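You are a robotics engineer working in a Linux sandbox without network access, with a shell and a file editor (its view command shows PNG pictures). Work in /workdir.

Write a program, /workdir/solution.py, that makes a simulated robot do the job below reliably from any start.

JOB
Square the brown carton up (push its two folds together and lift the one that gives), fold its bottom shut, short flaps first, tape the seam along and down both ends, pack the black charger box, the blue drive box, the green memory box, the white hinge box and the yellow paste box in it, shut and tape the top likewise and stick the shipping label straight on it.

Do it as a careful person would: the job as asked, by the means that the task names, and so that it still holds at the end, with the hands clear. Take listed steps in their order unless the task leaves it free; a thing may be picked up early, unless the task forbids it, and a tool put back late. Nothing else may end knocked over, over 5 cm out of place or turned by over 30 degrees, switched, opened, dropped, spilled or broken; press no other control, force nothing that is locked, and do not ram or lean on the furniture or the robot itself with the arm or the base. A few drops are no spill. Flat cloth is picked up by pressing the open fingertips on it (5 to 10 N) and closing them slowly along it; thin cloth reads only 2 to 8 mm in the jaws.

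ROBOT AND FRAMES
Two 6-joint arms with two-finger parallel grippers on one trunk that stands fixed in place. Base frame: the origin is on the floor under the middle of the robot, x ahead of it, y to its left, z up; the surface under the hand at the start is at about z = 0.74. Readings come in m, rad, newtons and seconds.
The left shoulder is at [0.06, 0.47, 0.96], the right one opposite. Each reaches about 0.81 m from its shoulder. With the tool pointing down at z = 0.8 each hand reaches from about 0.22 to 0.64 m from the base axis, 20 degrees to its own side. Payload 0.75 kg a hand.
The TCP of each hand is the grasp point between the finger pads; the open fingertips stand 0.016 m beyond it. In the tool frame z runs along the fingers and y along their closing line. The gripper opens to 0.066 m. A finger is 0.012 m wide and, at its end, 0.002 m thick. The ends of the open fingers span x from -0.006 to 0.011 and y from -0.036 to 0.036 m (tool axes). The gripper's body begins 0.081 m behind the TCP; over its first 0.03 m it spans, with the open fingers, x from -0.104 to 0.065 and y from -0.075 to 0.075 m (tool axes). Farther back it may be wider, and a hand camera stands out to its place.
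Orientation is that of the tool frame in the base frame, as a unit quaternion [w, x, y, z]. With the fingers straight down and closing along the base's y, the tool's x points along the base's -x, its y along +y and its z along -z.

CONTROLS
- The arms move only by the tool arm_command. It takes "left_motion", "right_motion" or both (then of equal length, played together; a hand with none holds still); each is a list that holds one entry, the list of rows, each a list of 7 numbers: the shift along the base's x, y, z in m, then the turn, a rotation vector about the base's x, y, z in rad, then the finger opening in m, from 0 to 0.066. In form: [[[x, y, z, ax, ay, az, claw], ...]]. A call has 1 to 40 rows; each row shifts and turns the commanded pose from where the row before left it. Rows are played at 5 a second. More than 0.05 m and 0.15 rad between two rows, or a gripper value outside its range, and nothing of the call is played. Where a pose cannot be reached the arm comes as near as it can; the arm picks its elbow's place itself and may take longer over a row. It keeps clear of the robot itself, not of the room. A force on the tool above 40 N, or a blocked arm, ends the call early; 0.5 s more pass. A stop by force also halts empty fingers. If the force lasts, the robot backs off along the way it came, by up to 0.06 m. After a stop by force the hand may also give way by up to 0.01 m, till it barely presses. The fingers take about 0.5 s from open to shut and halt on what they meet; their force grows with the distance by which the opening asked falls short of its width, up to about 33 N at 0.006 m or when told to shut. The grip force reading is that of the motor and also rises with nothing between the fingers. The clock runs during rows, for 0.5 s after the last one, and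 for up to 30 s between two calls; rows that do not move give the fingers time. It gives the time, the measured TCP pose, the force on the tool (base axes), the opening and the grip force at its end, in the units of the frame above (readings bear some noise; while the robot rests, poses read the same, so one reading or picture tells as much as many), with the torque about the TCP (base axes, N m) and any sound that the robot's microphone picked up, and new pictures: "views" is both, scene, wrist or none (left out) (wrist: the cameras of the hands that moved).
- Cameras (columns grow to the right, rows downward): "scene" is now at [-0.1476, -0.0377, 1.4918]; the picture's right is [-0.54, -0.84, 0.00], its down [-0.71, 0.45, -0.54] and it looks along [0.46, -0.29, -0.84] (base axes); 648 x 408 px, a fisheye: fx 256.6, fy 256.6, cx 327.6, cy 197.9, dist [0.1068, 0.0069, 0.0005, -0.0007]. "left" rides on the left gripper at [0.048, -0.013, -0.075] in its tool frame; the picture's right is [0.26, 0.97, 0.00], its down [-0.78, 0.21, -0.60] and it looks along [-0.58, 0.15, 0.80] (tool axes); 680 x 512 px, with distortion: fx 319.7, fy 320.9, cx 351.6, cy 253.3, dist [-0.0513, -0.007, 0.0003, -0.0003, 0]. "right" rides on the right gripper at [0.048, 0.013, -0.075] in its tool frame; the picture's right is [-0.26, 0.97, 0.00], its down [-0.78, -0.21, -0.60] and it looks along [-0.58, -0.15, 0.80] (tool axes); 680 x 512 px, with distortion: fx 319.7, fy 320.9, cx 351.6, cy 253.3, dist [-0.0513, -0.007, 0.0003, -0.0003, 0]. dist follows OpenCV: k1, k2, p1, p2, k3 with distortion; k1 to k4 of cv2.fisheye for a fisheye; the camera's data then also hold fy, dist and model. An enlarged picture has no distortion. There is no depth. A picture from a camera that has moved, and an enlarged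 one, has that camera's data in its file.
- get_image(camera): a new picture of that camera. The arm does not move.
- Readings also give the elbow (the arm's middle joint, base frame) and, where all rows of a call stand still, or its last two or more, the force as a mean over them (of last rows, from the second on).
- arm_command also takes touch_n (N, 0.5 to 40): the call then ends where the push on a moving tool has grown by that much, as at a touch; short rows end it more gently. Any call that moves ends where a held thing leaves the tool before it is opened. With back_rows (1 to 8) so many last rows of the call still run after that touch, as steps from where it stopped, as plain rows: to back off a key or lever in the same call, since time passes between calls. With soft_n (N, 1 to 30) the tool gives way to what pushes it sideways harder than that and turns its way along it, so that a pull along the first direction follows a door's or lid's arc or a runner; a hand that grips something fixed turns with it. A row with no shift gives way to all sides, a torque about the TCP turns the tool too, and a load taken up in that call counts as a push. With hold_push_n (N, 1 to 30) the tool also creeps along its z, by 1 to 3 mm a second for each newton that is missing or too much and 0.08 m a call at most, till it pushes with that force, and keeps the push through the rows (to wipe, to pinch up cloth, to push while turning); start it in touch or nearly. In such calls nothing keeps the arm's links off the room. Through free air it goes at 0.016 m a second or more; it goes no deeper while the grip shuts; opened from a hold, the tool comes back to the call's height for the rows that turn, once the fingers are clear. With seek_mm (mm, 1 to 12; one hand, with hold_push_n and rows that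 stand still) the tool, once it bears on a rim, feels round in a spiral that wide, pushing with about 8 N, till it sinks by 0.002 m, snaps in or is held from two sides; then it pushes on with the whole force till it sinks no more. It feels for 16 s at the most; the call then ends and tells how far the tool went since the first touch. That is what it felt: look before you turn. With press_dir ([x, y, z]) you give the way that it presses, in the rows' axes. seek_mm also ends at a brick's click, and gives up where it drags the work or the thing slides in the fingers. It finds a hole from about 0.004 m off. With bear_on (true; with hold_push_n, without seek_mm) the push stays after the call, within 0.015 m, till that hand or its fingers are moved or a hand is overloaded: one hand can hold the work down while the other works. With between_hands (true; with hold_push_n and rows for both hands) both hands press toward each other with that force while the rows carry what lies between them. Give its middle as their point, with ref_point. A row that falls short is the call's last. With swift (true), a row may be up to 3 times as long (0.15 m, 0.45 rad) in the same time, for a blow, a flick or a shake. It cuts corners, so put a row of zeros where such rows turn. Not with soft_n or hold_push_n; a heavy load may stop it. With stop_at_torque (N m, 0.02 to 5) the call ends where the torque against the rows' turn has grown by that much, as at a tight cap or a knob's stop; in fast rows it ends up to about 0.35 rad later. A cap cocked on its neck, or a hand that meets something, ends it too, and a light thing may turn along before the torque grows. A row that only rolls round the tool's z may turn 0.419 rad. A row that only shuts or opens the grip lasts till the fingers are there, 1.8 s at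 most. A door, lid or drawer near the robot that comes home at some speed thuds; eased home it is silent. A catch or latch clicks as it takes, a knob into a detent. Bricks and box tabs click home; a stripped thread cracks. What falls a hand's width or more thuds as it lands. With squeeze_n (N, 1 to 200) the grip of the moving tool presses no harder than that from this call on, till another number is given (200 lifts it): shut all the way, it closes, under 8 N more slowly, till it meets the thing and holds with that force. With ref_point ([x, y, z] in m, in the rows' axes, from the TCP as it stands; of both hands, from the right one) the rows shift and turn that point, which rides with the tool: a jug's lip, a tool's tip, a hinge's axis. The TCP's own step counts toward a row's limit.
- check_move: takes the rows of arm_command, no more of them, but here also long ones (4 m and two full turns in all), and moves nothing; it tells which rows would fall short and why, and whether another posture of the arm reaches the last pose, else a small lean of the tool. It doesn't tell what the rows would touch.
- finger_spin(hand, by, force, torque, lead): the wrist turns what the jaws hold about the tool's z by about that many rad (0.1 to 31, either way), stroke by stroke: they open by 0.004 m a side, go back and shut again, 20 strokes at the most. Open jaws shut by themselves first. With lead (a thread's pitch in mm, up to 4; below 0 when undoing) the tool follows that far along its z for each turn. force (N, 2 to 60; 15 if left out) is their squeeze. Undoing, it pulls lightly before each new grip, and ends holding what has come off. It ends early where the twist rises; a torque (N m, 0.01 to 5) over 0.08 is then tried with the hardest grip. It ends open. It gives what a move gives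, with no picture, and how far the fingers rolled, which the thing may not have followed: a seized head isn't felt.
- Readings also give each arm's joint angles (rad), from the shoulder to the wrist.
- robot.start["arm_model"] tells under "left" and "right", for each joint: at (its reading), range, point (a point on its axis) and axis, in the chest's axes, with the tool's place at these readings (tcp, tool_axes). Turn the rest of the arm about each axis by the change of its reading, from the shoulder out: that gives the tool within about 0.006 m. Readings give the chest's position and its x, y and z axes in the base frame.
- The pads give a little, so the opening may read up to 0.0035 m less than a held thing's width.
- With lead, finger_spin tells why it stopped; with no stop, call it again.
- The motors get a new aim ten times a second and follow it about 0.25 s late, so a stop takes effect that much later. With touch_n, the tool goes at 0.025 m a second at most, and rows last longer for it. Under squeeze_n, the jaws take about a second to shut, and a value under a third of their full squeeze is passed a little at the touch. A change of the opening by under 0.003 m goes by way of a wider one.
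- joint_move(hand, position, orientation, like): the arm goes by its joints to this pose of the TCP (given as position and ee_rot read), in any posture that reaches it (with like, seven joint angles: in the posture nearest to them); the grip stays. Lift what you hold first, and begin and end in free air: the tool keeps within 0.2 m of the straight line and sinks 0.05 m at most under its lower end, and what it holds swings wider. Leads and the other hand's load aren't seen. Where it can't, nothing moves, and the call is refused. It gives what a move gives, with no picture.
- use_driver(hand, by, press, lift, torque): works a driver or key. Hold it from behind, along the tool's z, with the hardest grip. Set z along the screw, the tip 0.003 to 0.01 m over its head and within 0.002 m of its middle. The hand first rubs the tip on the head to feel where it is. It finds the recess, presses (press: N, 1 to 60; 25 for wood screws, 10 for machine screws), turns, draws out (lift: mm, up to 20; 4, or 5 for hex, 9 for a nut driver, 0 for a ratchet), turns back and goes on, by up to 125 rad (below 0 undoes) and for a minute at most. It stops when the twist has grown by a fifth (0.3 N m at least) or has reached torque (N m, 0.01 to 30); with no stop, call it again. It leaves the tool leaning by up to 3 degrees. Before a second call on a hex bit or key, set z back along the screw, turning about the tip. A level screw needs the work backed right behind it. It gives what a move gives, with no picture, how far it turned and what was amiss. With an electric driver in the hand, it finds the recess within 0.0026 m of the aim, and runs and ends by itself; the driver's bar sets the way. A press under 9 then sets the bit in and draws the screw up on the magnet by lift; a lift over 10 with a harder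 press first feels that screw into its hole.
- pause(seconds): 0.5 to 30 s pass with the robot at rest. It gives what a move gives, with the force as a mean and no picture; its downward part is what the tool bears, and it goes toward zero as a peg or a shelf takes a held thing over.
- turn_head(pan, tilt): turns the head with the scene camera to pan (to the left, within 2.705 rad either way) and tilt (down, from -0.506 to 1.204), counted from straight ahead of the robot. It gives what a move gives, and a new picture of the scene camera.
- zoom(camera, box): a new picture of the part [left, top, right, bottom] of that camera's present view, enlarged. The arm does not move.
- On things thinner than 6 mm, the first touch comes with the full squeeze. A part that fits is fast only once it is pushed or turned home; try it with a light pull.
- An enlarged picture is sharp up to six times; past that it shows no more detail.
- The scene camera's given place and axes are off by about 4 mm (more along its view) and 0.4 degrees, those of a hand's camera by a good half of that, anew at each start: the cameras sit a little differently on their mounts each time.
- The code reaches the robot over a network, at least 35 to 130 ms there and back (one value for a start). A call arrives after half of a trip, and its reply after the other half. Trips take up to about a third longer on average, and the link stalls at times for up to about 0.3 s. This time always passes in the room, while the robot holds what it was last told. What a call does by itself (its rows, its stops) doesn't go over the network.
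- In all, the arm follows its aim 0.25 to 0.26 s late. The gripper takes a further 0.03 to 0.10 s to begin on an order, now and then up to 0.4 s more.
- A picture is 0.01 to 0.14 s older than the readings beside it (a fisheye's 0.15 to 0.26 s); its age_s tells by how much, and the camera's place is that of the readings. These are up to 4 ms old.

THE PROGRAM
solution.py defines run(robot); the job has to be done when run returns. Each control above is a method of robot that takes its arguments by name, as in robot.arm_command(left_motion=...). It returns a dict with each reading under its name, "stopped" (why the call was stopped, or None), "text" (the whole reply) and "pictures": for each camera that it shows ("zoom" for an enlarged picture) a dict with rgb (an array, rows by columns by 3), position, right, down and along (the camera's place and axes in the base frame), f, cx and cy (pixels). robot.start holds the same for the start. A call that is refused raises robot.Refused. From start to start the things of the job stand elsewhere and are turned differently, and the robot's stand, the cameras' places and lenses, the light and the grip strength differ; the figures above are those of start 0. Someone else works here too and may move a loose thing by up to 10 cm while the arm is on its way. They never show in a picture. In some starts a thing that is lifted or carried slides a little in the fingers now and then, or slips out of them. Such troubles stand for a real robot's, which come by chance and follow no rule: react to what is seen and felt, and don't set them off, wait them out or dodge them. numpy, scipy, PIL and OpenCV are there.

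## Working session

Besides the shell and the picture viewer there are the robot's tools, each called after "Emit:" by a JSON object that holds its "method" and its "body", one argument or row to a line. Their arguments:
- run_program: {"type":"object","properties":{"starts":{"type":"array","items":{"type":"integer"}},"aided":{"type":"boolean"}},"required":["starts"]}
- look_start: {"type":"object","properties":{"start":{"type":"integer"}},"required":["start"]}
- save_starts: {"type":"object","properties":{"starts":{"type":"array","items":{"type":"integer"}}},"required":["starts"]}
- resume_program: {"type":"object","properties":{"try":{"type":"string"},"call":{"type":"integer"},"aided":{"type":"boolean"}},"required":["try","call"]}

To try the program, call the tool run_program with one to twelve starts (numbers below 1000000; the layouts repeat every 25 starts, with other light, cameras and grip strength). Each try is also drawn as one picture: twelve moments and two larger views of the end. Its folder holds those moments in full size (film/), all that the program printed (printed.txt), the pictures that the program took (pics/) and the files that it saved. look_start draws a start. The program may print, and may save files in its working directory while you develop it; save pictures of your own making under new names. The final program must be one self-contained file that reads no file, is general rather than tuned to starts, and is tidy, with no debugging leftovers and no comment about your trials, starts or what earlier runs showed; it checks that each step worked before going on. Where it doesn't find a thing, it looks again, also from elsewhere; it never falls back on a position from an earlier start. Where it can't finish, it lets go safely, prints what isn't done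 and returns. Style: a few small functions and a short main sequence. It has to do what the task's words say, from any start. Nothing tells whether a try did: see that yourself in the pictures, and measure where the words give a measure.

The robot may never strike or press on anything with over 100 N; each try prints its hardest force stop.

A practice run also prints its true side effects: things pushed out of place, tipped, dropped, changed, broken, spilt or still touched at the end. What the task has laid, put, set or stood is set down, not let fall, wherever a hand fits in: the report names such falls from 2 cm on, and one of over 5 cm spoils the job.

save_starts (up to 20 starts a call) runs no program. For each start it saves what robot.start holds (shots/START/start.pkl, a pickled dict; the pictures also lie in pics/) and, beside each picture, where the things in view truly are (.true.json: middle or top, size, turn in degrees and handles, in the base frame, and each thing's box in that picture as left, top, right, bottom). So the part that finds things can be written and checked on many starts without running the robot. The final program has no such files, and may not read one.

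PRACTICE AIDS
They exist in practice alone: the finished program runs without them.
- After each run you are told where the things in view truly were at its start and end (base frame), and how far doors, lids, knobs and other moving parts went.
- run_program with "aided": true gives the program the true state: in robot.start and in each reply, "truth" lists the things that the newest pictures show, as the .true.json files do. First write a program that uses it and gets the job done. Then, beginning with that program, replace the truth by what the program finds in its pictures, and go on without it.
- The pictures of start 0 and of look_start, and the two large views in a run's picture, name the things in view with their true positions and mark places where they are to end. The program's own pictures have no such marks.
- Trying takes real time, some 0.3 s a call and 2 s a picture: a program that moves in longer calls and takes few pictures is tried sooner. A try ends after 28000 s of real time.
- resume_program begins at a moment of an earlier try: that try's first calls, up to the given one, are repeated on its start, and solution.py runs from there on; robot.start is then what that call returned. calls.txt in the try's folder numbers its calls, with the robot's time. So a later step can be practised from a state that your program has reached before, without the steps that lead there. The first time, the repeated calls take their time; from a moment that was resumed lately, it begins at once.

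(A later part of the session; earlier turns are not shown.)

```bash
cd /workdir && cat dev/harness.py dev/truthsense.py dev/sim.py dev/dv.py dev/build.py dev/dry.py dev/last.sh
```

```text
# ======== development harness ========
import re, pickle, os, sys, time, traceback
np.set_printoptions(precision=3, suppress=True, linewidth=200)
_LOG = None
_RIG = None
def note(*a):
    global _LOG
    if _LOG is None: _LOG = open('log.txt', 'a')
    print('[%s]' % (getattr(_RIG, 'calls', '-')), *[round(x, 4) if isinstance(x, float) else x for x in a], file=_LOG, flush=True)
def keep(name, what):
    pickle.dump(freeze(what), open('%03d_%s.pkl' % (getattr(_RIG, 'calls', 0), name), 'wb'))
def freeze(o):
    import io
    class P(pickle.Pickler):
        def reducer_override(self, x):
            if isinstance(x, type) and x.__module__ == Rig.__module__: return (eval, ('__import__("builtins")._CLS[%r]' % x.__name__,))
            return NotImplemented
    b = io.BytesIO(); P(b).dump(o); return b.getvalue()
def thaw(path):
    import builtins
    builtins._CLS = globals()
    return pickle.loads(pickle.load(open(path, 'rb')))
_call = Rig.call
def _traced(self, control, **k):
    global _RIG
    _RIG = self
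    r = _call(self, control, **k)
    self.calls = getattr(self, 'calls', 0) + 1
    if control in ('arm_command', 'pause', 'joint_move'):
        s = ''
        with open('raw.pkl','ab') as f: pickle.dump([(self.calls,a.name,a.command,a.reading,a.joints,a.force,r[a.name+'_wrist_torque'],r['stopped'],list(k)) for a in self.arms],f)
        for a in self.arms:
            if control != 'arm_command' or a.name + '_motion' in k:
                g = gap(a.goal, a.pose)
                s += ' %s p%s e%s r%.1f F%s w%.1f %s' % (a.name[0].upper(), np.round(a.pose[:3, 3], 3), np.round(g[:3] * 1000).astype(int), np.linalg.norm(g[3:]) / DEG, np.round(a.force).astype(int), a.width * 1000, np.round(a.joints, 1) if control!='arm_command' or len(k[a.name+'_motion'][0])>14 else '')
        note('t%.0f' % r['t'], s, {x: y for x, y in k.items() if 'motion' not in x and control!='joint_move'} or '', *[l.replace('the force on the tool changed by as much as was asked','touch').replace('; the commanded pose now lies on the row\'s line, as far along as the tool got','')[:200] for l in r['text'].split('\n') if not re.match(r'(t:|left_|right_|chest|head|left joints|right joints|stops so far)',l)])
    if 'right_wrist_torque' in r: self.torque=np.array(r['right_wrist_torque'])
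    if r.get('truth'): self.truth = {**getattr(self, 'truth', {}), **{t['name']: t for t in r['truth']}}; self.fresh = {t['name']: t for t in r['truth']}
    return r
Rig.call = _traced
def checkpoint(rig, name=''):
    robot = rig.robot
    rig.robot = None
    pickle.dump(freeze(rig), open('ck_%d.pkl' % rig.calls, 'wb'))
    rig.robot = robot
    note('CHECKPOINT', name, rig.calls)
    if name: print('ck', name, rig.calls)
def restore(robot, run=None, call=None):
    """state of the earlier try whose readings match the resumed start"""
    global _RIG
    import glob
    rig = thaw('/workdir/runs/%s/ck_%d.pkl' % (run, call))
    rig.robot = robot; upgrade(rig)
    _RIG = rig
    return rig
def angles(rig):
    return {''.join(w[0] for w in k[13:].split()): t['now'] for k, t in getattr(rig, 'fresh', {}).items() if 'now' in t}
def snap(rig, name, points=None, arm=None):
    v = rig.look(arm) if arm else rig.survey(points)
    cv2.imwrite('s%03d_%s.png' % (rig.calls, name), v.rgb[:, :, ::-1])
    c = getattr(rig, 'fresh', {}).get('brown carton')
    note('snap', name, c and (c['centre'], c['yaw'], c['tilt'], c['size']), angles(rig))
    keep(name, v)
    return v

def seat(arm):
    s=-arm.side
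    return pose([0.048,0.013*s,-0.075],Rotation.from_matrix(np.c_[[-0.26*s,0.97,0],[-0.78,-0.21*s,-0.6],[-0.58,-0.15*s,0.8]]).as_matrix())
def viewpose(arm,target,dist,axes):
    """TCP pose with these axes whose camera has the target in the picture's middle-top"""
    c=seat(arm); d=unit(c[:3,2]-0.15*c[:3,1])
    return pose(np.array(target)-axes@(c[:3,3]+dist*d),axes)
def wz(rig,arm,name,pts,v=None):
    v=v or rig.look(arm); u=v.pixels(np.array(pts)).reshape(-1,2); m=(u.max(0)+u.min(0))/2; h=np.ptp(u,axis=0).max()/2
    z=View(rig.call('zoom',camera=arm.name,box=[int(max(0,m[0]-h)),int(max(0,m[1]-h)),int(min(680,m[0]+h)),int(min(512,m[1]+h))])['pictures']['zoom'])
    z.pose=v.pose@inverse(v.told)@z.told
    cv2.imwrite('s%03d_%s.png'%(rig.calls,name),z.rgb[:,:,::-1]); keep(name,z); return z

HALF=np.array([0.1235,0.0935,0.05])
def truebox(rig):
    """carton frame from truth: x to the left wall, z to the top, y to the back wall"""
    t=rig.truth; c=np.array(t['brown carton']['centre']); f=rig.fresh
    for k in ('left wall','right wall','back wall'):
        if 'brown carton '+k in f: z=-unit(f['brown carton '+k]['axis']); break
    else: z=None
    for k,s in (('front bottom flap',1),('back bottom flap',-1),('front top flap',-1),('back top flap',1)):
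        if 'brown carton '+k in f: x=s*unit(f['brown carton '+k]['axis']); break
    else: x=None
    y=unit(np.cross(z,x)); x=np.cross(y,z)
    w=[f['brown carton '+k]['now'] for k in ('left wall','right wall') if 'brown carton '+k in f]+[180-f['brown carton back wall']['now'] for k in [0] if 'brown carton back wall' in f]
    a=np.mean(w)*DEG
    B=pose(c+0.00175*y+0.09*(y*np.sin(a)-x*np.cos(a)),np.c_[x,y,z]); note('box',B[:3,3],x,z,a/DEG)
    return B,a
def trueflat(rig):
    t=rig.truth['brown carton']; return pose(np.r_[t['centre'][:2],TABLE],turn(Z*(t['yaw']+90)*DEG))
def truegun(rig,guess):
    """frame at the roller's middle from truth; guess = its rough pose"""
    g=getattr(rig,'fresh',{}).get('red tape gun')
    if not g: note('no gun truth'); return guess
    c=np.array(g['centre']); h=np.array(g['handles'][0])-c
    def res(v):
        M=turn(v)@guess[:3,:3]; w=np.hypot(*M[:2,0])
        return np.r_[(M@[-0.093,-0.017,0]-h)/0.001,(np.arccos(M[2,2])/DEG-g['tilt'])/0.5,w*wrap(bearing(M[:,0])-g['yaw']*DEG)/DEG/0.5,v/0.2]
    s=optimize.least_squares(res,np.zeros(3)); M=turn(s.x)@guess[:3,:3]
    out=pose(c+M@[0.139,-0.052,0],M); note('truegun',gap(guess,out)[:3]*1000,gap(guess,out)[3:]/DEG,s.fun[:5]); return out
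def _around(carton): return block(carton.body[:3,3]+0.02*Z,[0.16,0.17,0.13])
def find_carton(rig,carton):
    snap(rig,'carton%d'%carton.tumbles,_around(carton))
    try: B,a=truebox(rig)
    except Exception: note('carton not seen'); return 90
    y=unit(B[:3,0]*[1,1,0]); y*=np.sign(y@carton.spot[:3,1]); new=level(B[0,3],B[1,3],TABLE,bearing(y)-np.pi/2)
    g=gap(carton.spot,new); note('carton off',g[:2]*1000,g[5]/DEG,'h',(B[2,3]-carton.body[2,3])*1000,'wall',a/DEG); carton.spot=new; return a/DEG
def find_hold(rig):
    R=rig.right; g=R.pose@inverse(R.hold); snap(rig,'hold',block(place(g,[0.03,0,0.03]),[0.13,0.13,0.13]))
    return inverse(truegun(rig,g@pose(ROLLER))@pose(-ROLLER))@R.pose
def world_from_truth(rig,truth):
    for k in ('roll','handle'): rig.world.pop(k,None)
    for k,t in truth.items():
        if k in BOXES or k=='label feeder': rig.world[k]=Solid(pose(t['centre'],turn(Z*t['yaw']*DEG)),np.array(t['size'])/2)
        if k=='red tape gun': rig.world['gun']=Gun(level(*t['centre'][:2],TABLE,t['yaw']*DEG))
    x,y,_=rig.world['gun'].frame[:3,3]; B=turn(30*DEG*Y)
    rig.world['board']=Solid(pose([x+0.305,y+0.27,TABLE],B)@pose([0.01,0,0.17]),[0.01,0.18,0.17])
    rig.world['board2']=Solid(pose([x+0.225,y+1.0,TABLE],B)@pose([0.01,0,0.2]),[0.01,0.18,0.2])
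    add_wall(rig); add_zone(rig,truth)
def add_wall(rig):
    g=rig.world.get('gun') or rig.gun_home
    rig.world['wall']=Solid(pose([0.5,min(-0.665,g.frame[1,3]-0.18)-0.5,1]),[1,0.5,1])
def upgrade(rig):
    if len(rig.left.errors)!=len(ARM_ERRORS):
        rig.left.errors,rig.right.errors,rig.head_errors=np.split(np.load('/workdir/dev/err19.npy'),[len(ARM_ERRORS),2*len(ARM_ERRORS)])
        for a in rig.arms: a.goal=a.true_pose(a.plan)
    rig.heard=''
    if 'gun' in rig.world or hasattr(rig,'gun_home'): add_wall(rig)
    c=rig.world.get('carton')
    if hasattr(c,'beyond'): c.flaps=c.beyond['bottom' if c.tumbles<2 else 'top']; c.hollow=False; del c.beyond
    if len(getattr(rig,'zone',[]))!=2 and 'gun' in rig.world: add_zone(rig,layout_truth(19))
    for a in rig.arms:
        if not hasattr(a,'contact'): a.carry()
def layout_truth(i):
    import json; d={}
    for c in ['scene','left','right']:
        for t in json.load(open(f'/workdir/shots/{i%25}/pics/000_{c}.true.json'))['things']: d[t['name']]=t
    if os.path.exists('/workdir/dev/extra_truth.json'): d={**json.load(open('/workdir/dev/extra_truth.json'))[str(i%25)],**d}
    return d
def run(robot):
    try: main(robot)
    except Exception as e:
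        note(traceback.format_exc()); print('ERR',str(e)[:120],[f.name for f in traceback.extract_tb(e.__traceback__)][1:])
def probe(rig,c,tag='',pic=False):
    R=rig.right; g=R.pose@inverse(R.hold); pts=np.vstack([block(place(g,[0.08,-0.02,0.03]),[0.09,0.09,0.09]),block(c.lid[:3,3],[0.1,0.1,0.02])])
    v=rig.survey(pts)
    if pic: cv2.imwrite('s%03d_%s.png' % (rig.calls, tag), v.rgb[:, :, ::-1])
    global note; n=note; note=lambda *a:0
    try:
        G=truegun(rig,g@pose(ROLLER)); B,_=truebox(rig)
    except Exception: return
    finally: note=n
    y=unit(B[:3,0]*[1,1,0]); y*=np.sign(y@c.spot[:3,1]); lid=level(B[0,3],B[1,3],B[2,3]+BODY[2],bearing(y)-np.pi/2)
    want=inverse(c.lid)@R.goal@inverse(R.hold)@pose(ROLLER); rel=inverse(lid)@G; M=rel[:3,:3]@np.c_[-Z,-Y,-X].T
    note('PROBE',tag,'want',np.round(want[1:3,3]*1000),'true',np.round(rel[:3,3]*1000),'rot',np.round(turn_vector(M)/DEG),'slip',np.round((inverse(c.lid)@lid)[:3,3]*1000),'F',np.round(-c.lid[:3,:3].T@R.force),'w%.1f'%(R.width*1000),'T%.2f'%(getattr(rig,'torque',Z)@c.lid[:3,0]),rig.heard.replace('heard: ',' ')[-30:])
def add_zone(rig,T):
    t=T['brown carton']; f=pose(np.r_[t['centre'][:2],TABLE],turn(Z*(t['yaw']+90)*DEG))
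    pts=[place(f,[[-.1415,.12,0],[.1415,.12,0],[.1415,-.3,0],[-.1415,-.3,0]])]+[s.corners for k,s in rig.world.items() if k in BOXES or k=='label feeder']
    P=np.vstack(pts)[:,:2]; rig.zone=np.array([P.min(0),P.max(0)]); rig.zone[0,1]-=0.05; rig.zone[1,1]+=0.12; g=rig.world['gun'].frame[:3,3] if 'gun' in rig.world else rig.gun_home.frame[:3,3]; rig.world['tray']=Solid(pose([g[0]-0.05,g[1]+1.05,TABLE]),[0.13,0.2,0.025])
def find_box(rig,name):
    b=rig.world[name]; snap(rig,name[:4],block(b.middle,[0.1,0.1,0.05])); t=rig.truth[name]
    if name not in rig.fresh: note('not seen',name); return
    new=pose(t['centre'],turn(Z*t['yaw']*DEG)); g=gap(b.frame,new); note('box off',name,g[:3]*1000,wrap(g[5],np.pi)/DEG); b.frame=new
def find_label(rig):
    t=rig.truth['shipping label']; return level(*t['centre'],(t['yaw']+90)*DEG)
"""offline kinematic stand-in: from sim import *; rig=layout(i)"""
import sys,glob,json,pickle,builtins,os,types,time
_src=''.join(open(f).read() for f in sorted(glob.glob('/workdir/src/*.py')))+open('/workdir/dev/harness.py').read()+open('/workdir/dev/truthsense.py').read()
exec(compile(_src,'core','exec'),globals())
LOG=[]
def note(*a): LOG.append(a)
def keep(*a,**k): pass
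snap=checkpoint=wz=keep
def _fake(self,control,**k):
    self.calls=getattr(self,'calls',0)+1
    for a in self.arms:
        a.joints=a.plan; a.reading=a.command; a.width=a.opening
        if a.name+'_motion' in k: self.t=getattr(self,'t',0)+(0.2*len(k[a.name+'_motion'][0])+0.6)/sum('_motion' in x for x in k)
    return {'stopped':None,'text':''}
Rig.call=_fake
_row=Arm.row
def _checked(self,aim):
    before=self.plan; r=_row(self,aim); q,sp=self.posture(aim.pose,self.plan)
    m=min(15*sp,(q-self.limits[0]).min(),(self.limits[1]-q).min(),0.9-np.abs(q-before).max())
    if m<0.02: LOG.append(('ROW',self.name,round(m,2),sys._getframe(3).f_code.co_name))
    return r
Arm.row=_checked
def find_carton(rig,carton): return 90
def find_hold(rig): return rig.right.hold
def layout(i):
    rig=Rig(types.SimpleNamespace(start=pickle.load(open(f'/workdir/shots/{i}/start.pkl','rb'))))
    for a in rig.arms: a.plan=a.joints=PARKED.copy(); a.goal=a.command=a.reading=a.true_pose(a.plan)
    T=layout_truth(i); c=T['brown carton']['centre']
    T.setdefault('red tape gun',dict(centre=[c[0]+0.02,c[1]-0.43,0.77],yaw=6))
    if 'label feeder' not in T:
        l=T['shipping label']; T['label feeder']=dict(centre=np.r_[(np.array(l['centre'])+0.023*heading((l['yaw']+90)*DEG))[:2],0.777],yaw=l['yaw'],size=[0.12,0.118,0.075])
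    world_from_truth(rig,T); rig.truth=T; LOG.clear()
    return rig
def report(v=False):
    out=[]
    for a in LOG:
        if a[0]=='plan' and (v or a[3]<0.35): out.append('%s %s %.2f %s'%(a[1].split('.')[0],a[2][0],a[3],list(a[4].values()) if v else ''))
        if a[0]=='way' and (a[3]<0.01 or v and a[2]): out.append('way %s %d %.3f'%a[1:4])
        if a[0]=='ROW' and str(a[1:2]+a[3:]) not in out: out.append(str(a[1:2]+a[3:]))
    LOG.clear(); return out
_plan=Rig.plan
def _why(self,arm,make,opening,touch=(),beside=None,onward=False,**ch):
    p=_plan(self,arm,make,opening,touch,beside,onward,**ch); q=p.postures
    R={'q%d'%(j+1):np.minimum(q[:,j]-arm.limits[0,j],arm.limits[1,j]-q[:,j])/0.25 for j in range(6)}
    R['sing']=(q[:,4]*np.sign(q[0,4])-0.1)/0.25
    R['jump']=np.r_[0.8-np.abs(np.diff(q,axis=0)).max(-1),1]/0.25
    poses=densified(np.array([[arm.goal]*onward+[a.pose for a in p.run if a.pose is not None]]))[0]
    R['reach']=(15*arm.solve(poses,q[0])[1]-0.05)/0.25
    links,body,ends=arm.outline(q,opening); n=len(q)
    for k,s in self.world.items():
        R['link/'+k]=(s.distance(links).reshape(n,-1).min(1)-0.04)/0.025; R['body/'+k]=s.distance(body).reshape(n,-1).min(1)/0.025
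        if k not in touch: R['end/'+k]=s.distance(ends).reshape(n,-1).min(1)/0.025
    c=self.clearance(arm,q,opening,touch,beside)/0.025
    k=min(R,key=lambda k:R[k].min()); why='%s@%.0f%%'%(k,100*R[k].argmin()/len(R[k])) if R[k].min()<c+1e-6 else 'other'
    LOG[-1]=LOG[-1]+(why,); return p
Rig.plan=_why
def report(v=False):
    out=[]
    for a in LOG:
        if a[0]=='plan' and (v or a[3]<0.3): out.append('%s %s %.2f %s %s'%(a[1].split('.')[0],a[2][0],a[3],list(a[4].values()) if v else '',a[5] if a[3]<0.6 else ''))
        if a[0]=='way' and a[3]<0.01: out.append('way %s %d %.3f'%a[1:4])
        if a[0]=='ROW' and str(a[1:2]+a[3:]) not in out: out.append(str(a[1:2]+a[3:]))
    LOG.clear(); return out
def lenient():
    def enter(self,*plans):
        for p in plans:
            a=p.arm; a.plan=a.joints=p.postures[0]; a.goal=a.command=a.true_pose(a.plan); a.opening=p.opening
    Rig.enter=enter; Rig.travel=lambda self,a,q,o:(setattr(a,'plan',q),setattr(a,'goal',a.true_pose(q)))
probe=keep
find_box=keep
"""offline helpers: from dv import *"""
import sys,glob,json,pickle,builtins,os,types
_src=open('/workdir/dev/core.py').read()+open('/workdir/dev/harness.py').read()+open('/workdir/dev/truthsense.py').read()
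exec(compile(_src,'core','exec'),globals())
def note(*a): print(*[round(x,4) if isinstance(x,float) else x for x in a])
def keep(*a): pass
def ld(pat):
    f=sorted(glob.glob('/workdir/runs/'+pat)); return thaw(f[-1])
def draw(v,pts,col=(255,0,255),im=None,closed=True):
    im=v.rgb.copy() if im is None else im
    cv2.polylines(im,[np.round(v.pixels(np.array(pts))*16).astype(np.int32)],closed,col,1,cv2.LINE_AA,4); return im
def save(name,im,sc=1): cv2.imwrite('/workdir/tmp/%s.png'%name,cv2.resize(im,None,fx=sc,fy=sc,interpolation=cv2.INTER_CUBIC if sc>=1 else cv2.INTER_AREA)[...,::-1] if im.ndim==3 else cv2.resize(im,None,fx=sc,fy=sc))
def tile(ims,cols):
    H=max(i.shape[0] for i in ims); W=max(i.shape[1] for i in ims); M=np.zeros((-(-len(ims)//cols)*H,cols*W,3),np.uint8)
    for k,i in enumerate(ims): M[k//cols*H:k//cols*H+i.shape[0],k%cols*W:k%cols*W+i.shape[1]]=i if i.ndim==3 else i[...,None]
    return M
def truth0(i):
    d={}
    for c in ['scene','left','right']:
        for t in json.load(open(f'/workdir/shots/{i%25}/pics/000_{c}.true.json'))['things']: d[t['name']]=t
    return d
def topface(t):
    return place(pose(t['centre'],turn(Z*t['yaw']*DEG)),np.array([[1,1,1],[1,-1,1],[-1,-1,1],[-1,1,1]])*np.array(t['size'])/2)
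def tri(obs):
    A=np.zeros((3,3)); b=np.zeros(3)
    for v,u in obs:
        r=v.rays(np.array(u,float)); M=np.eye(3)-np.outer(r,r); A+=M; b+=M@v.eye
    p=np.linalg.solve(A,b); return p,[float(np.round(np.linalg.norm(v.pixels(p)-u),1)) for v,u in obs]
def ortho(v,F,xr,yr,z,res=0.0005):
    xs=np.arange(*xr,res); ys=np.arange(yr[1],yr[0],-res)
    return v.sample(place(F,np.stack([*np.meshgrid(xs,ys),np.full((len(ys),len(xs)),z)],-1)))
def scatter(x,y,xr,yr,c=None,size=(560,420),grid=(0.1,0.1)):
    W,H=size; im=np.full((H,W,3),255,np.uint8); u=(np.array(x)-xr[0])/(xr[1]-xr[0])*W; v=H-(np.array(y)-yr[0])/(yr[1]-yr[0])*H
    for g in np.arange(np.ceil(xr[0]/grid[0])*grid[0],xr[1],grid[0]): k=int((g-xr[0])/(xr[1]-xr[0])*W); cv2.line(im,(k,0),(k,H),(220,220,220)); cv2.putText(im,'%.3g'%round(g,5),(k,H-4),0,0.35,(0,0,0))
    for g in np.arange(np.ceil(yr[0]/grid[1])*grid[1],yr[1],grid[1]): k=int(H-(g-yr[0])/(yr[1]-yr[0])*H); cv2.line(im,(0,k),(W,k),(220,220,220)); cv2.putText(im,'%.3g'%round(g,5),(2,k),0,0.35,(0,0,0))
    cols=cv2.applyColorMap((np.clip(np.zeros(len(u)) if c is None else c,0,1)*255).astype(np.uint8)[:,None],cv2.COLORMAP_JET)[:,0,::-1]
    for a,b,k in zip(u,v,cols): cv2.circle(im,(int(np.clip(a,-9,W+9)),int(np.clip(b,-9,H+9))),1,tuple(map(int,k)),-1)
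    return im
def pic(path,rig=None):
    d=json.load(open(path[:-4]+'.json')); d['rgb']=cv2.imread(path)[...,::-1]; v=View(d)
    if rig is not None and 'zoom' in path: v.pose=v.told@pose(rig.head_errors[:3],turn(rig.head_errors[3:]))
    return v
def wire(v,s,col=(255,0,255),im=None):
    c=s.corners; im=v.rgb.copy() if im is None else im
    for a,b in itertools.combinations(range(8),2):
        if bin(a^b).count('1')==1: draw(v,np.linspace(c[a],c[b],8),col,im,False)
    return im
#!/usr/bin/env python3
"""build.py [exp.py] : concatenates src (+ harness + experiment) into solution.py"""
import sys,glob
s=''.join(open(f).read() for f in sorted(glob.glob('/workdir/src/*.py')))
open('/workdir/dev/core.py','w').write(s)
if len(sys.argv)>1:
    s+='\n\n'+open('/workdir/dev/harness.py').read()+'\n'+open('/workdir/dev/truthsense.py').read()+'\n\n'+open(sys.argv[1]).read()
compile(s,'solution.py','exec')
open('/workdir/solution.py','w').write(s)
#!/usr/bin/env python3
"""dry run of dev/e.py on the kinematic stand-in"""
import sys,os; sys.path.insert(0,'/workdir/dev'); os.makedirs('/workdir/tmp/dry',exist_ok=True); os.chdir('/workdir/tmp/dry')
import sim
exec(compile(open('/workdir/dev/e.py').read(),'e.py','exec'),sim.__dict__)
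try: sim.main(sim.types.SimpleNamespace(start={})); print('dry ok')
finally: print(*sim.report('-v' in sys.argv),sep=' | ')
#!/bin/bash
# last.sh [cols scale] : log and montage of snaps of the newest run
cd /workdir; d=$(ls -d runs/* | tail -1); echo $d
grep -v CHECKPOINT $d/log.txt | grep -vE "\] (way|plan|box) " | sed -E "s/ \[[-0-9. ]{20,}\]//g; s/ r[0-9.]+ F/ F/g" | cut -c1-${W:-230} | tail -n ${N:-40}
rm -f tmp/a.png; ls $d/s[0-9]*.png >/dev/null 2>&1 && dev/mont.py tmp/a.png ${1:-3} ${2:-0.7} $d/s[0-9]*.png
```

```bash
cd /workdir && python3 dev/build.py dev/e.py && tail -8 solution.py && ls runs/067_start0 && du -sh runs && df -h . | tail -1
```

```text
def main(robot):
    import json
    rig=Rig(robot); rig.calls=0
    calibrate(rig)
    views=[rig.survey(block([x,y,z],[.14,.14,.02])) for x,z,ys in ((.35,.76,(-.56,-.28,0,.28,.56)),(.63,.76,(-.56,-.28,0,.28,.56)),(.8,.87,(-.25,.1,.5))) for y in ys]
    keep('survey',views); json.dump(rig.truth,open('truth.json','w')); checkpoint(rig,'cal')
034_calibration.pkl
047_survey.pkl
calls.txt
ck_47.pkl
film
film.png
log.txt
pics
printed.txt
raw.pkl
solution.py
truth.json
2.2G	runs
/dev/vda        252G  3.7G   78G   5% /
```

Emit:
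{"method": "run_program", "body": {
  "starts": [12,13,14,15,16,17,18,20,21,22,23,24],
  "aided": true
}}

```text
start 12: the program ran to its end; ended at 54 s after 47 calls; force stops 0; side effects: none; picture: runs/068_start12/film.png
truly, at the start (base frame, m): brown carton middle [0.415, -0.048, 0.742], turned -91.0 degrees; black charger box middle [0.332, 0.167, 0.758], turned -125.0 degrees; brown carton inside top [0.371, -0.047, 0.833], turned -91.0 degrees; blue drive box middle [0.374, 0.294, 0.751], turned 168.0 degrees; green memory box middle [0.626, -0.061, 0.749], turned -1.0 degrees; white hinge box middle [0.578, 0.128, 0.754], turned 140.0 degrees; yellow paste box middle [0.629, -0.213, 0.751], turned 76.0 degrees; shipping label middle [0.587, 0.263, 0.815], turned -87.0 degrees; brown carton front bottom flap middle [0.319, -0.046, 0.742], turned to 0.0 degrees (shut 90.0, open 0.0); brown carton left bottom flap middle [0.324, -0.016, 0.749], turned to 0.0 degrees (shut 90.0, open 0.0); brown carton left wall middle [0.416, -0.018, 0.749], turned to 2.0 degrees (shut 90.0, open 0.0); brown carton back bottom flap middle [0.315, -0.226, 0.752], turned to 0.0 degrees (shut 90.0, open 0.0); brown carton back wall middle [0.411, -0.228, 0.752], turned to 178.0 degrees (shut 90.0, open 0.0); brown carton left top flap middle [0.508, -0.02, 0.749], turned to 0.0 degrees (shut 90.0, open 0.0); brown carton front top flap middle [0.512, -0.051, 0.742], turned to 0.0 degrees (shut 90.0, open 0.0); brown carton back top flap middle [0.507, -0.23, 0.752], turned to 0.0 degrees (shut 90.0, open 0.0)
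truly, at the end (base frame, m): brown carton middle [0.415, -0.048, 0.742], turned -91.0 degrees; black charger box middle [0.332, 0.167, 0.758], turned -125.0 degrees; brown carton inside top [0.371, -0.047, 0.833], turned -91.0 degrees; blue drive box middle [0.374, 0.294, 0.751], turned 168.0 degrees; green memory box middle [0.626, -0.061, 0.749], turned -1.0 degrees; white hinge box middle [0.578, 0.128, 0.754], turned 140.0 degrees; yellow paste box middle [0.629, -0.213, 0.751], turned 76.0 degrees; shipping label middle [0.587, 0.263, 0.815], turned -87.0 degrees; lithium cell middle [0.395, 0.477, 0.755], turned -90.0 degrees; lithium cell middle [0.433, 0.477, 0.755], turned -90.0 degrees; lithium cell middle [0.395, 0.393, 0.755], turned 90.0 degrees; lithium cell middle [0.471, 0.477, 0.755], turned 90.0 degrees; lithium cell middle [0.433, 0.393, 0.755], turned -90.0 degrees; red tape gun middle [0.483, -0.408, 0.769], turned -3.0 degrees; lithium cell middle [0.471, 0.393, 0.755], turned -90.0 degrees; lithium cell middle [0.509, 0.477, 0.755], turned 90.0 degrees
truly, parts that move: brown carton front bottom flap turns from 90 (shut) to 0 (open) degrees: 0 at the start, 0 to 0 on the way, 0 at the end; brown carton left bottom flap turns from 90 (shut) to 0 (open) degrees: 0 at the start, 0 to 0 on the way, 0 at the end; brown carton left wall turns from 90 (shut) to 0 (open) degrees: 2 at the start, 2 to 2 on the way, 2 at the end; brown carton back bottom flap turns from 90 (shut) to 0 (open) degrees: 0 at the start, 0 to 0 on the way, 0 at the end; brown carton back wall turns from 90 (shut) to 0 (open) degrees: 178 at the start, 178 to 178 on the way, 178 at the end; brown carton left top flap turns from 90 (shut) to 0 (open) degrees: 0 at the start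, 0 to 0 on the way, 0 at the end; brown carton front top flap turns from 90 (shut) to 0 (open) degrees: 0 at the start, 0 to 0 on the way, 0 at the end; brown carton back top flap turns from 90 (shut) to 0 (open) degrees: 0 at the start, 0 to 0 on the way, 0 at the end
ck cal 47

start 13: the program ran to its end; ended at 54 s after 47 calls; force stops 0; side effects: none; picture: runs/068_start13/film.png
truly, at the start (base frame, m): brown carton middle [0.367, -0.1, 0.742], turned -86.0 degrees; black charger box middle [0.324, 0.1, 0.758], turned -174.0 degrees; brown carton inside top [0.323, -0.103, 0.833], turned -86.0 degrees; blue drive box middle [0.353, 0.225, 0.751], turned 161.0 degrees; green memory box middle [0.582, -0.012, 0.749], turned -44.0 degrees; white hinge box middle [0.589, -0.164, 0.754], turned -108.0 degrees; yellow paste box middle [0.598, -0.297, 0.751], turned -15.0 degrees; shipping label middle [0.485, 0.196, 0.815], turned -100.0 degrees; brown carton left bottom flap middle [0.273, -0.076, 0.749], turned to 0.0 degrees (shut 90.0, open 0.0); brown carton front bottom flap middle [0.271, -0.107, 0.742], turned to 0.0 degrees (shut 90.0, open 0.0); brown carton left wall middle [0.365, -0.07, 0.749], turned to 2.0 degrees (shut 90.0, open 0.0); brown carton back bottom flap middle [0.283, -0.286, 0.752], turned to 0.0 degrees (shut 90.0, open 0.0); brown carton back wall middle [0.379, -0.279, 0.752], turned to 178.0 degrees (shut 90.0, open 0.0); brown carton left top flap middle [0.457, -0.064, 0.749], turned to 0.0 degrees (shut 90.0, open 0.0); brown carton front top flap middle [0.463, -0.093, 0.742], turned to 0.0 degrees (shut 90.0, open 0.0); brown carton back top flap middle [0.475, -0.273, 0.752], turned to 0.0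 degrees (shut 90.0, open 0.0)
truly, at the end (base frame, m): brown carton middle [0.367, -0.1, 0.742], turned -86.0 degrees; black charger box middle [0.324, 0.1, 0.758], turned -174.0 degrees; brown carton inside top [0.323, -0.103, 0.833], turned -86.0 degrees; blue drive box middle [0.353, 0.225, 0.751], turned 161.0 degrees; green memory box middle [0.582, -0.012, 0.749], turned -44.0 degrees; white hinge box middle [0.589, -0.164, 0.754], turned -108.0 degrees; yellow paste box middle [0.598, -0.297, 0.751], turned -15.0 degrees; shipping label middle [0.485, 0.196, 0.815], turned -100.0 degrees; red tape gun middle [0.434, -0.481, 0.769], turned 7.0 degrees; lithium cell middle [0.345, 0.427, 0.755], turned -90.0 degrees; lithium cell middle [0.383, 0.427, 0.755], turned -90.0 degrees; lithium cell middle [0.421, 0.427, 0.755], turned 90.0 degrees; lithium cell middle [0.459, 0.427, 0.755], turned 90.0 degrees; lithium cell middle [0.345, 0.343, 0.755], turned 90.0 degrees; lithium cell middle [0.383, 0.343, 0.755], turned -90.0 degrees; grey pack shell middle [0.318, 0.64, 0.746], turned -90.0 degrees
truly, parts that move: brown carton left bottom flap turns from 90 (shut) to 0 (open) degrees: 0 at the start, 0 to 0 on the way, 0 at the end; brown carton front bottom flap turns from 90 (shut) to 0 (open) degrees: 0 at the start, 0 to 0 on the way, 0 at the end; brown carton left wall turns from 90 (shut) to 0 (open) degrees: 2 at the start, 2 to 2 on the way, 2 at the end; brown carton back bottom flap turns from 90 (shut) to 0 (open) degrees: 0 at the start, 0 to 0 on the way, 0 at the end; brown carton back wall turns from 90 (shut) to 0 (open) degrees: 178 at the start, 178 to 178 on the way, 178 at the end; brown carton left top flap turns from 90 (shut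) to 0 (open) degrees: 0 at the start, 0 to 0 on the way, 0 at the end; brown carton front top flap turns from 90 (shut) to 0 (open) degrees: 0 at the start, 0 to 0 on the way, 0 at the end; brown carton back top flap turns from 90 (shut) to 0 (open) degrees: 0 at the start, 0 to 0 on the way, 0 at the end
ck cal 47

start 14: the program ran to its end; ended at 57 s after 47 calls; force stops 0; side effects: none; picture: runs/068_start14/film.png
truly, at the start (base frame, m): brown carton middle [0.34, -0.037, 0.742], turned -83.0 degrees; black charger box middle [0.239, 0.226, 0.758], turned -118.0 degrees; brown carton inside top [0.295, -0.043, 0.833], turned -83.0 degrees; blue drive box middle [0.342, 0.178, 0.751], turned 110.0 degrees; green memory box middle [0.642, 0.194, 0.749], turned -142.0 degrees; white hinge box middle [0.581, 0.049, 0.754], turned -47.0 degrees; yellow paste box middle [0.583, -0.236, 0.751], turned 111.0 degrees; shipping label middle [0.447, 0.189, 0.815], turned -99.0 degrees; label feeder middle [0.469, 0.186, 0.777], turned -99.0 degrees; lithium cell middle [0.41, 0.393, 0.755], turned -90.0 degrees; lithium cell middle [0.372, 0.393, 0.755], turned -90.0 degrees; lithium cell middle [0.334, 0.393, 0.755], turned -90.0 degrees; brown carton left wall middle [0.336, -0.007, 0.749], turned to 2.0 degrees (shut 90.0, open 0.0); brown carton back wall middle [0.363, -0.215, 0.752], turned to 178.0 degrees (shut 90.0, open 0.0); lithium cell middle [0.296, 0.393, 0.755], turned 90.0 degrees; brown carton left top flap middle [0.427, 0.005, 0.749], turned to 0.0 degrees (shut 90.0, open 0.0)
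truly, at the end (base frame, m): brown carton middle [0.34, -0.037, 0.742], turned -83.0 degrees; black charger box middle [0.239, 0.226, 0.758], turned -118.0 degrees; brown carton inside top [0.295, -0.043, 0.833], turned -83.0 degrees; blue drive box middle [0.342, 0.178, 0.751], turned 110.0 degrees; green memory box middle [0.642, 0.194, 0.749], turned -142.0 degrees; white hinge box middle [0.581, 0.049, 0.754], turned -47.0 degrees; yellow paste box middle [0.583, -0.236, 0.751], turned 111.0 degrees; shipping label middle [0.447, 0.189, 0.815], turned -99.0 degrees; lithium cell middle [0.334, 0.477, 0.755], turned -90.0 degrees; lithium cell middle [0.372, 0.477, 0.755], turned 90.0 degrees; lithium cell middle [0.296, 0.477, 0.755], turned -90.0 degrees; lithium cell middle [0.41, 0.477, 0.755], turned 90.0 degrees; lithium cell middle [0.448, 0.477, 0.755], turned -90.0 degrees; lithium cell middle [0.334, 0.393, 0.755], turned -90.0 degrees; lithium cell middle [0.372, 0.393, 0.755], turned -90.0 degrees; cell cradle middle [0.37, 0.435, 0.744], turned -90.0 degrees
truly, parts that move: brown carton left wall turns from 90 (shut) to 0 (open) degrees: 2 at the start, 2 to 2 on the way, 2 at the end; brown carton back wall turns from 90 (shut) to 0 (open) degrees: 178 at the start, 178 to 178 on the way, 178 at the end; brown carton left top flap turns from 90 (shut) to 0 (open) degrees: 0 at the start, 0 to 0 on the way, 0 at the end; brown carton front bottom flap turns from 90 (shut) to 0 (open) degrees: 0 at the start, 0 to 0 on the way, 0 at the end; brown carton left bottom flap turns from 90 (shut) to 0 (open) degrees: 0 at the start, 0 to 0 on the way, 0 at the end; brown carton back bottom flap turns from 90 (shut) to 0 (open) degrees: 0 at the start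, 0 to 0 on the way, 0 at the end; brown carton back top flap turns from 90 (shut) to 0 (open) degrees: 0 at the start, 0 to 0 on the way, 0 at the end; brown carton front top flap turns from 90 (shut) to 0 (open) degrees: 0 at the start, 0 to 0 on the way, 0 at the end
ck cal 47

start 15: the program ran to its end; ended at 53 s after 47 calls; force stops 0; side effects: none; picture: runs/068_start15/film.png
truly, at the start (base frame, m): brown carton middle [0.387, -0.251, 0.742], turned -87.0 degrees; black charger box middle [0.286, 0.059, 0.758], turned -95.0 degrees; brown carton inside top [0.343, -0.254, 0.833], turned -87.0 degrees; blue drive box middle [0.447, 0.07, 0.751], turned -55.0 degrees; green memory box middle [0.628, -0.209, 0.749], turned 120.0 degrees; white hinge box middle [0.614, -0.097, 0.754], turned -98.0 degrees; yellow paste box middle [0.619, -0.337, 0.751], turned 123.0 degrees; shipping label middle [0.57, 0.057, 0.815], turned -85.0 degrees; brown carton left bottom flap middle [0.293, -0.226, 0.749], turned to 0.0 degrees (shut 90.0, open 0.0); brown carton left wall middle [0.385, -0.221, 0.749], turned to 2.0 degrees (shut 90.0, open 0.0); brown carton front bottom flap middle [0.291, -0.256, 0.742], turned to 0.0 degrees (shut 90.0, open 0.0); lithium cell middle [0.346, 0.193, 0.755], turned 90.0 degrees; lithium cell middle [0.384, 0.193, 0.755], turned -90.0 degrees; brown carton left top flap middle [0.478, -0.216, 0.749], turned to 0.0 degrees (shut 90.0, open 0.0); brown carton back bottom flap middle [0.301, -0.436, 0.752], turned to 0.0 degrees (shut 90.0, open 0.0); lithium cell middle [0.422, 0.193, 0.755], turned -90.0 degrees
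truly, at the end (base frame, m): brown carton middle [0.387, -0.251, 0.742], turned -87.0 degrees; black charger box middle [0.286, 0.059, 0.758], turned -95.0 degrees; brown carton inside top [0.343, -0.254, 0.833], turned -87.0 degrees; blue drive box middle [0.447, 0.07, 0.751], turned -55.0 degrees; green memory box middle [0.628, -0.209, 0.749], turned 120.0 degrees; white hinge box middle [0.614, -0.097, 0.754], turned -98.0 degrees; yellow paste box middle [0.619, -0.337, 0.751], turned 123.0 degrees; shipping label middle [0.57, 0.057, 0.815], turned -85.0 degrees; brown carton back bottom flap middle [0.301, -0.436, 0.752], turned to 0.0 degrees (shut 90.0, open 0.0); grey pack shell middle [0.318, 0.49, 0.746], turned -90.0 degrees; brown carton back wall middle [0.397, -0.431, 0.752], turned to 178.0 degrees (shut 90.0, open 0.0); red tape gun middle [0.429, -0.631, 0.769], turned 13.0 degrees; brown carton back top flap middle [0.493, -0.425, 0.752], turned to 0.0 degrees (shut 90.0, open 0.0); lithium cell middle [0.346, 0.277, 0.755], turned -90.0 degrees; lithium cell middle [0.384, 0.277, 0.755], turned -90.0 degrees; lithium cell middle [0.422, 0.277, 0.755], turned 90.0 degrees
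truly, parts that move: brown carton left bottom flap turns from 90 (shut) to 0 (open) degrees: 0 at the start, 0 to 0 on the way, 0 at the end; brown carton left wall turns from 90 (shut) to 0 (open) degrees: 2 at the start, 2 to 2 on the way, 2 at the end; brown carton front bottom flap turns from 90 (shut) to 0 (open) degrees: 0 at the start, 0 to 0 on the way, 0 at the end; brown carton left top flap turns from 90 (shut) to 0 (open) degrees: 0 at the start, 0 to 0 on the way, 0 at the end; brown carton back bottom flap turns from 90 (shut) to 0 (open) degrees: 0 at the start, 0 to 0 on the way, 0 at the end; brown carton front top flap turns from 90 (shut) to 0 (open) degrees: 0 at the start, 0 to 0 on the way, 0 at the end; brown carton back wall turns from 90 (shut) to 0 (open) degrees: 178 at the start, 178 to 178 on the way, 178 at the end; brown carton back top flap turns from 90 (shut) to 0 (open) degrees: 0 at the start, 0 to 0 on the way, 0 at the end
ck cal 47

start 16: the program ran to its end; ended at 52 s after 47 calls; force stops 0; side effects: none; picture: runs/068_start16/film.png
truly, at the start (base frame, m): black charger box middle [0.322, 0.075, 0.758], turned -122.0 degrees; brown carton inside top [0.317, -0.239, 0.833], turned -99.0 degrees; blue drive box middle [0.387, -0.027, 0.751], turned 177.0 degrees; green memory box middle [0.559, -0.071, 0.749], turned -81.0 degrees; white hinge box middle [0.601, -0.21, 0.754], turned -5.0 degrees; yellow paste box middle [0.592, -0.327, 0.751], turned 106.0 degrees; shipping label middle [0.532, 0.056, 0.815], turned -90.0 degrees; grey pack shell middle [0.268, 0.49, 0.746], turned -90.0 degrees; brown carton back wall middle [0.331, -0.424, 0.752], turned to 178.0 degrees (shut 90.0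, open 0.0); brown carton back bottom flap middle [0.236, -0.408, 0.752], turned to 0.0 degrees (shut 90.0, open 0.0); brown carton back top flap middle [0.426, -0.439, 0.752], turned to 0.0 degrees (shut 90.0, open 0.0); brown carton front bottom flap middle [0.266, -0.23, 0.742], turned to 0.0 degrees (shut 90.0, open 0.0); brown carton left wall middle [0.366, -0.216, 0.749], turned to 2.0 degrees (shut 90.0, open 0.0); leaflet middle [0.674, 0.39, 0.873], turned -90.0 degrees; brown carton left bottom flap middle [0.275, -0.201, 0.749], turned to 0.0 degrees (shut 90.0, open 0.0); lithium cell middle [0.41, 0.277, 0.755], turned 90.0 degrees
truly, at the end (base frame, m): brown carton middle [0.361, -0.246, 0.742], turned -99.0 degrees; black charger box middle [0.322, 0.075, 0.758], turned -122.0 degrees; brown carton inside top [0.317, -0.239, 0.833], turned -99.0 degrees; blue drive box middle [0.387, -0.027, 0.751], turned 177.0 degrees; green memory box middle [0.559, -0.071, 0.749], turned -81.0 degrees; white hinge box middle [0.601, -0.21, 0.754], turned -5.0 degrees; yellow paste box middle [0.592, -0.327, 0.751], turned 106.0 degrees; shipping label middle [0.532, 0.056, 0.815], turned -90.0 degrees; red tape gun middle [0.365, -0.629, 0.769], turned 15.0 degrees; brown carton back wall middle [0.331, -0.424, 0.752], turned to 178.0 degrees (shut 90.0, open 0.0); brown carton back top flap middle [0.426, -0.439, 0.752], turned to 0.0 degrees (shut 90.0, open 0.0); grey pack shell middle [0.268, 0.49, 0.746], turned -90.0 degrees; brown carton back bottom flap middle [0.236, -0.408, 0.752], turned to 0.0 degrees (shut 90.0, open 0.0); lithium cell middle [0.334, 0.277, 0.755], turned -90.0 degrees; lithium cell middle [0.372, 0.277, 0.755], turned 90.0 degrees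; lithium cell middle [0.296, 0.277, 0.755], turned -90.0 degrees
truly, parts that move: brown carton back wall turns from 90 (shut) to 0 (open) degrees: 178 at the start, 178 to 178 on the way, 178 at the end; brown carton back bottom flap turns from 90 (shut) to 0 (open) degrees: 0 at the start, 0 to 0 on the way, 0 at the end; brown carton back top flap turns from 90 (shut) to 0 (open) degrees: 0 at the start, 0 to 0 on the way, 0 at the end; brown carton front bottom flap turns from 90 (shut) to 0 (open) degrees: 0 at the start, 0 to 0 on the way, 0 at the end; brown carton left wall turns from 90 (shut) to 0 (open) degrees: 2 at the start, 2 to 2 on the way, 2 at the end; brown carton left bottom flap turns from 90 (shut) to 0 (open) degrees: 0 at the start, 0 to 0 on the way, 0 at the end; brown carton front top flap turns from 90 (shut) to 0 (open) degrees: 0 at the start, 0 to 0 on the way, 0 at the end; brown carton left top flap turns from 90 (shut) to 0 (open) degrees: 0 at the start, 0 to 0 on the way, 0 at the end
ck cal 47

start 17: the program ran to its end; ended at 53 s after 47 calls; force stops 0; side effects: none; picture: runs/068_start17/film.png
truly, at the start (base frame, m): brown carton middle [0.383, -0.079, 0.742], turned -75.0 degrees; black charger box middle [0.287, 0.124, 0.758], turned -32.0 degrees; brown carton inside top [0.34, -0.091, 0.833], turned -75.0 degrees; blue drive box middle [0.391, 0.211, 0.751], turned -85.0 degrees; green memory box middle [0.572, 0.067, 0.749], turned -48.0 degrees; white hinge box middle [0.635, -0.076, 0.754], turned -140.0 degrees; yellow paste box middle [0.653, -0.296, 0.751], turned -74.0 degrees; shipping label middle [0.492, 0.204, 0.815], turned -83.0 degrees; brown carton left bottom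 flap middle [0.286, -0.075, 0.749], turned to 0.0 degrees (shut 90.0, open 0.0); brown carton front bottom flap middle [0.291, -0.105, 0.742], turned to 0.0 degrees (shut 90.0, open 0.0); brown carton left wall middle [0.376, -0.05, 0.749], turned to 2.0 degrees (shut 90.0, open 0.0); label feeder middle [0.515, 0.207, 0.777], turned -83.0 degrees; brown carton back bottom flap middle [0.338, -0.278, 0.752], turned to 0.0 degrees (shut 90.0, open 0.0); brown carton left top flap middle [0.465, -0.026, 0.749], turned to 0.0 degrees (shut 90.0, open 0.0); brown carton back wall middle [0.431, -0.253, 0.752], turned to 178.0 degrees (shut 90.0, open 0.0); brown carton front top flap middle [0.476, -0.054, 0.742], turned to 0.0 degrees (shut 90.0, open 0.0)
truly, at the end (base frame, m): brown carton middle [0.383, -0.079, 0.742], turned -75.0 degrees; black charger box middle [0.287, 0.124, 0.758], turned -32.0 degrees; brown carton inside top [0.34, -0.091, 0.833], turned -75.0 degrees; blue drive box middle [0.391, 0.211, 0.751], turned -85.0 degrees; green memory box middle [0.572, 0.067, 0.749], turned -48.0 degrees; white hinge box middle [0.635, -0.076, 0.754], turned -140.0 degrees; yellow paste box middle [0.653, -0.296, 0.751], turned -74.0 degrees; shipping label middle [0.492, 0.204, 0.815], turned -83.0 degrees; red tape gun middle [0.42, -0.471, 0.769], turned 3.0 degrees; lithium cell middle [0.346, 0.427, 0.755], turned -90.0 degrees; lithium cell middle [0.384, 0.427, 0.755], turned -90.0 degrees; lithium cell middle [0.422, 0.427, 0.755], turned 90.0 degrees; lithium cell middle [0.46, 0.427, 0.755], turned 90.0 degrees; lithium cell middle [0.346, 0.343, 0.755], turned 90.0 degrees; lithium cell middle [0.384, 0.343, 0.755], turned -90.0 degrees; cell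 cradle middle [0.42, 0.385, 0.744], turned -90.0 degrees
truly, parts that move: brown carton left bottom flap turns from 90 (shut) to 0 (open) degrees: 0 at the start, 0 to 0 on the way, 0 at the end; brown carton front bottom flap turns from 90 (shut) to 0 (open) degrees: 0 at the start, 0 to 0 on the way, 0 at the end; brown carton left wall turns from 90 (shut) to 0 (open) degrees: 2 at the start, 2 to 2 on the way, 2 at the end; brown carton back bottom flap turns from 90 (shut) to 0 (open) degrees: 0 at the start, 0 to 0 on the way, 0 at the end; brown carton left top flap turns from 90 (shut) to 0 (open) degrees: 0 at the start, 0 to 0 on the way, 0 at the end; brown carton back wall turns from 90 (shut) to 0 (open) degrees: 178 at the start, 178 to 178 on the way, 178 at the end; brown carton front top flap turns from 90 (shut) to 0 (open) degrees: 0 at the start, 0 to 0 on the way, 0 at the end; brown carton back top flap turns from 90 (shut) to 0 (open) degrees: 0 at the start, 0 to 0 on the way, 0 at the end
ck cal 47

start 18: the program ran to its end; ended at 54 s after 47 calls; force stops 0; side effects: none; picture: runs/068_start18/film.png
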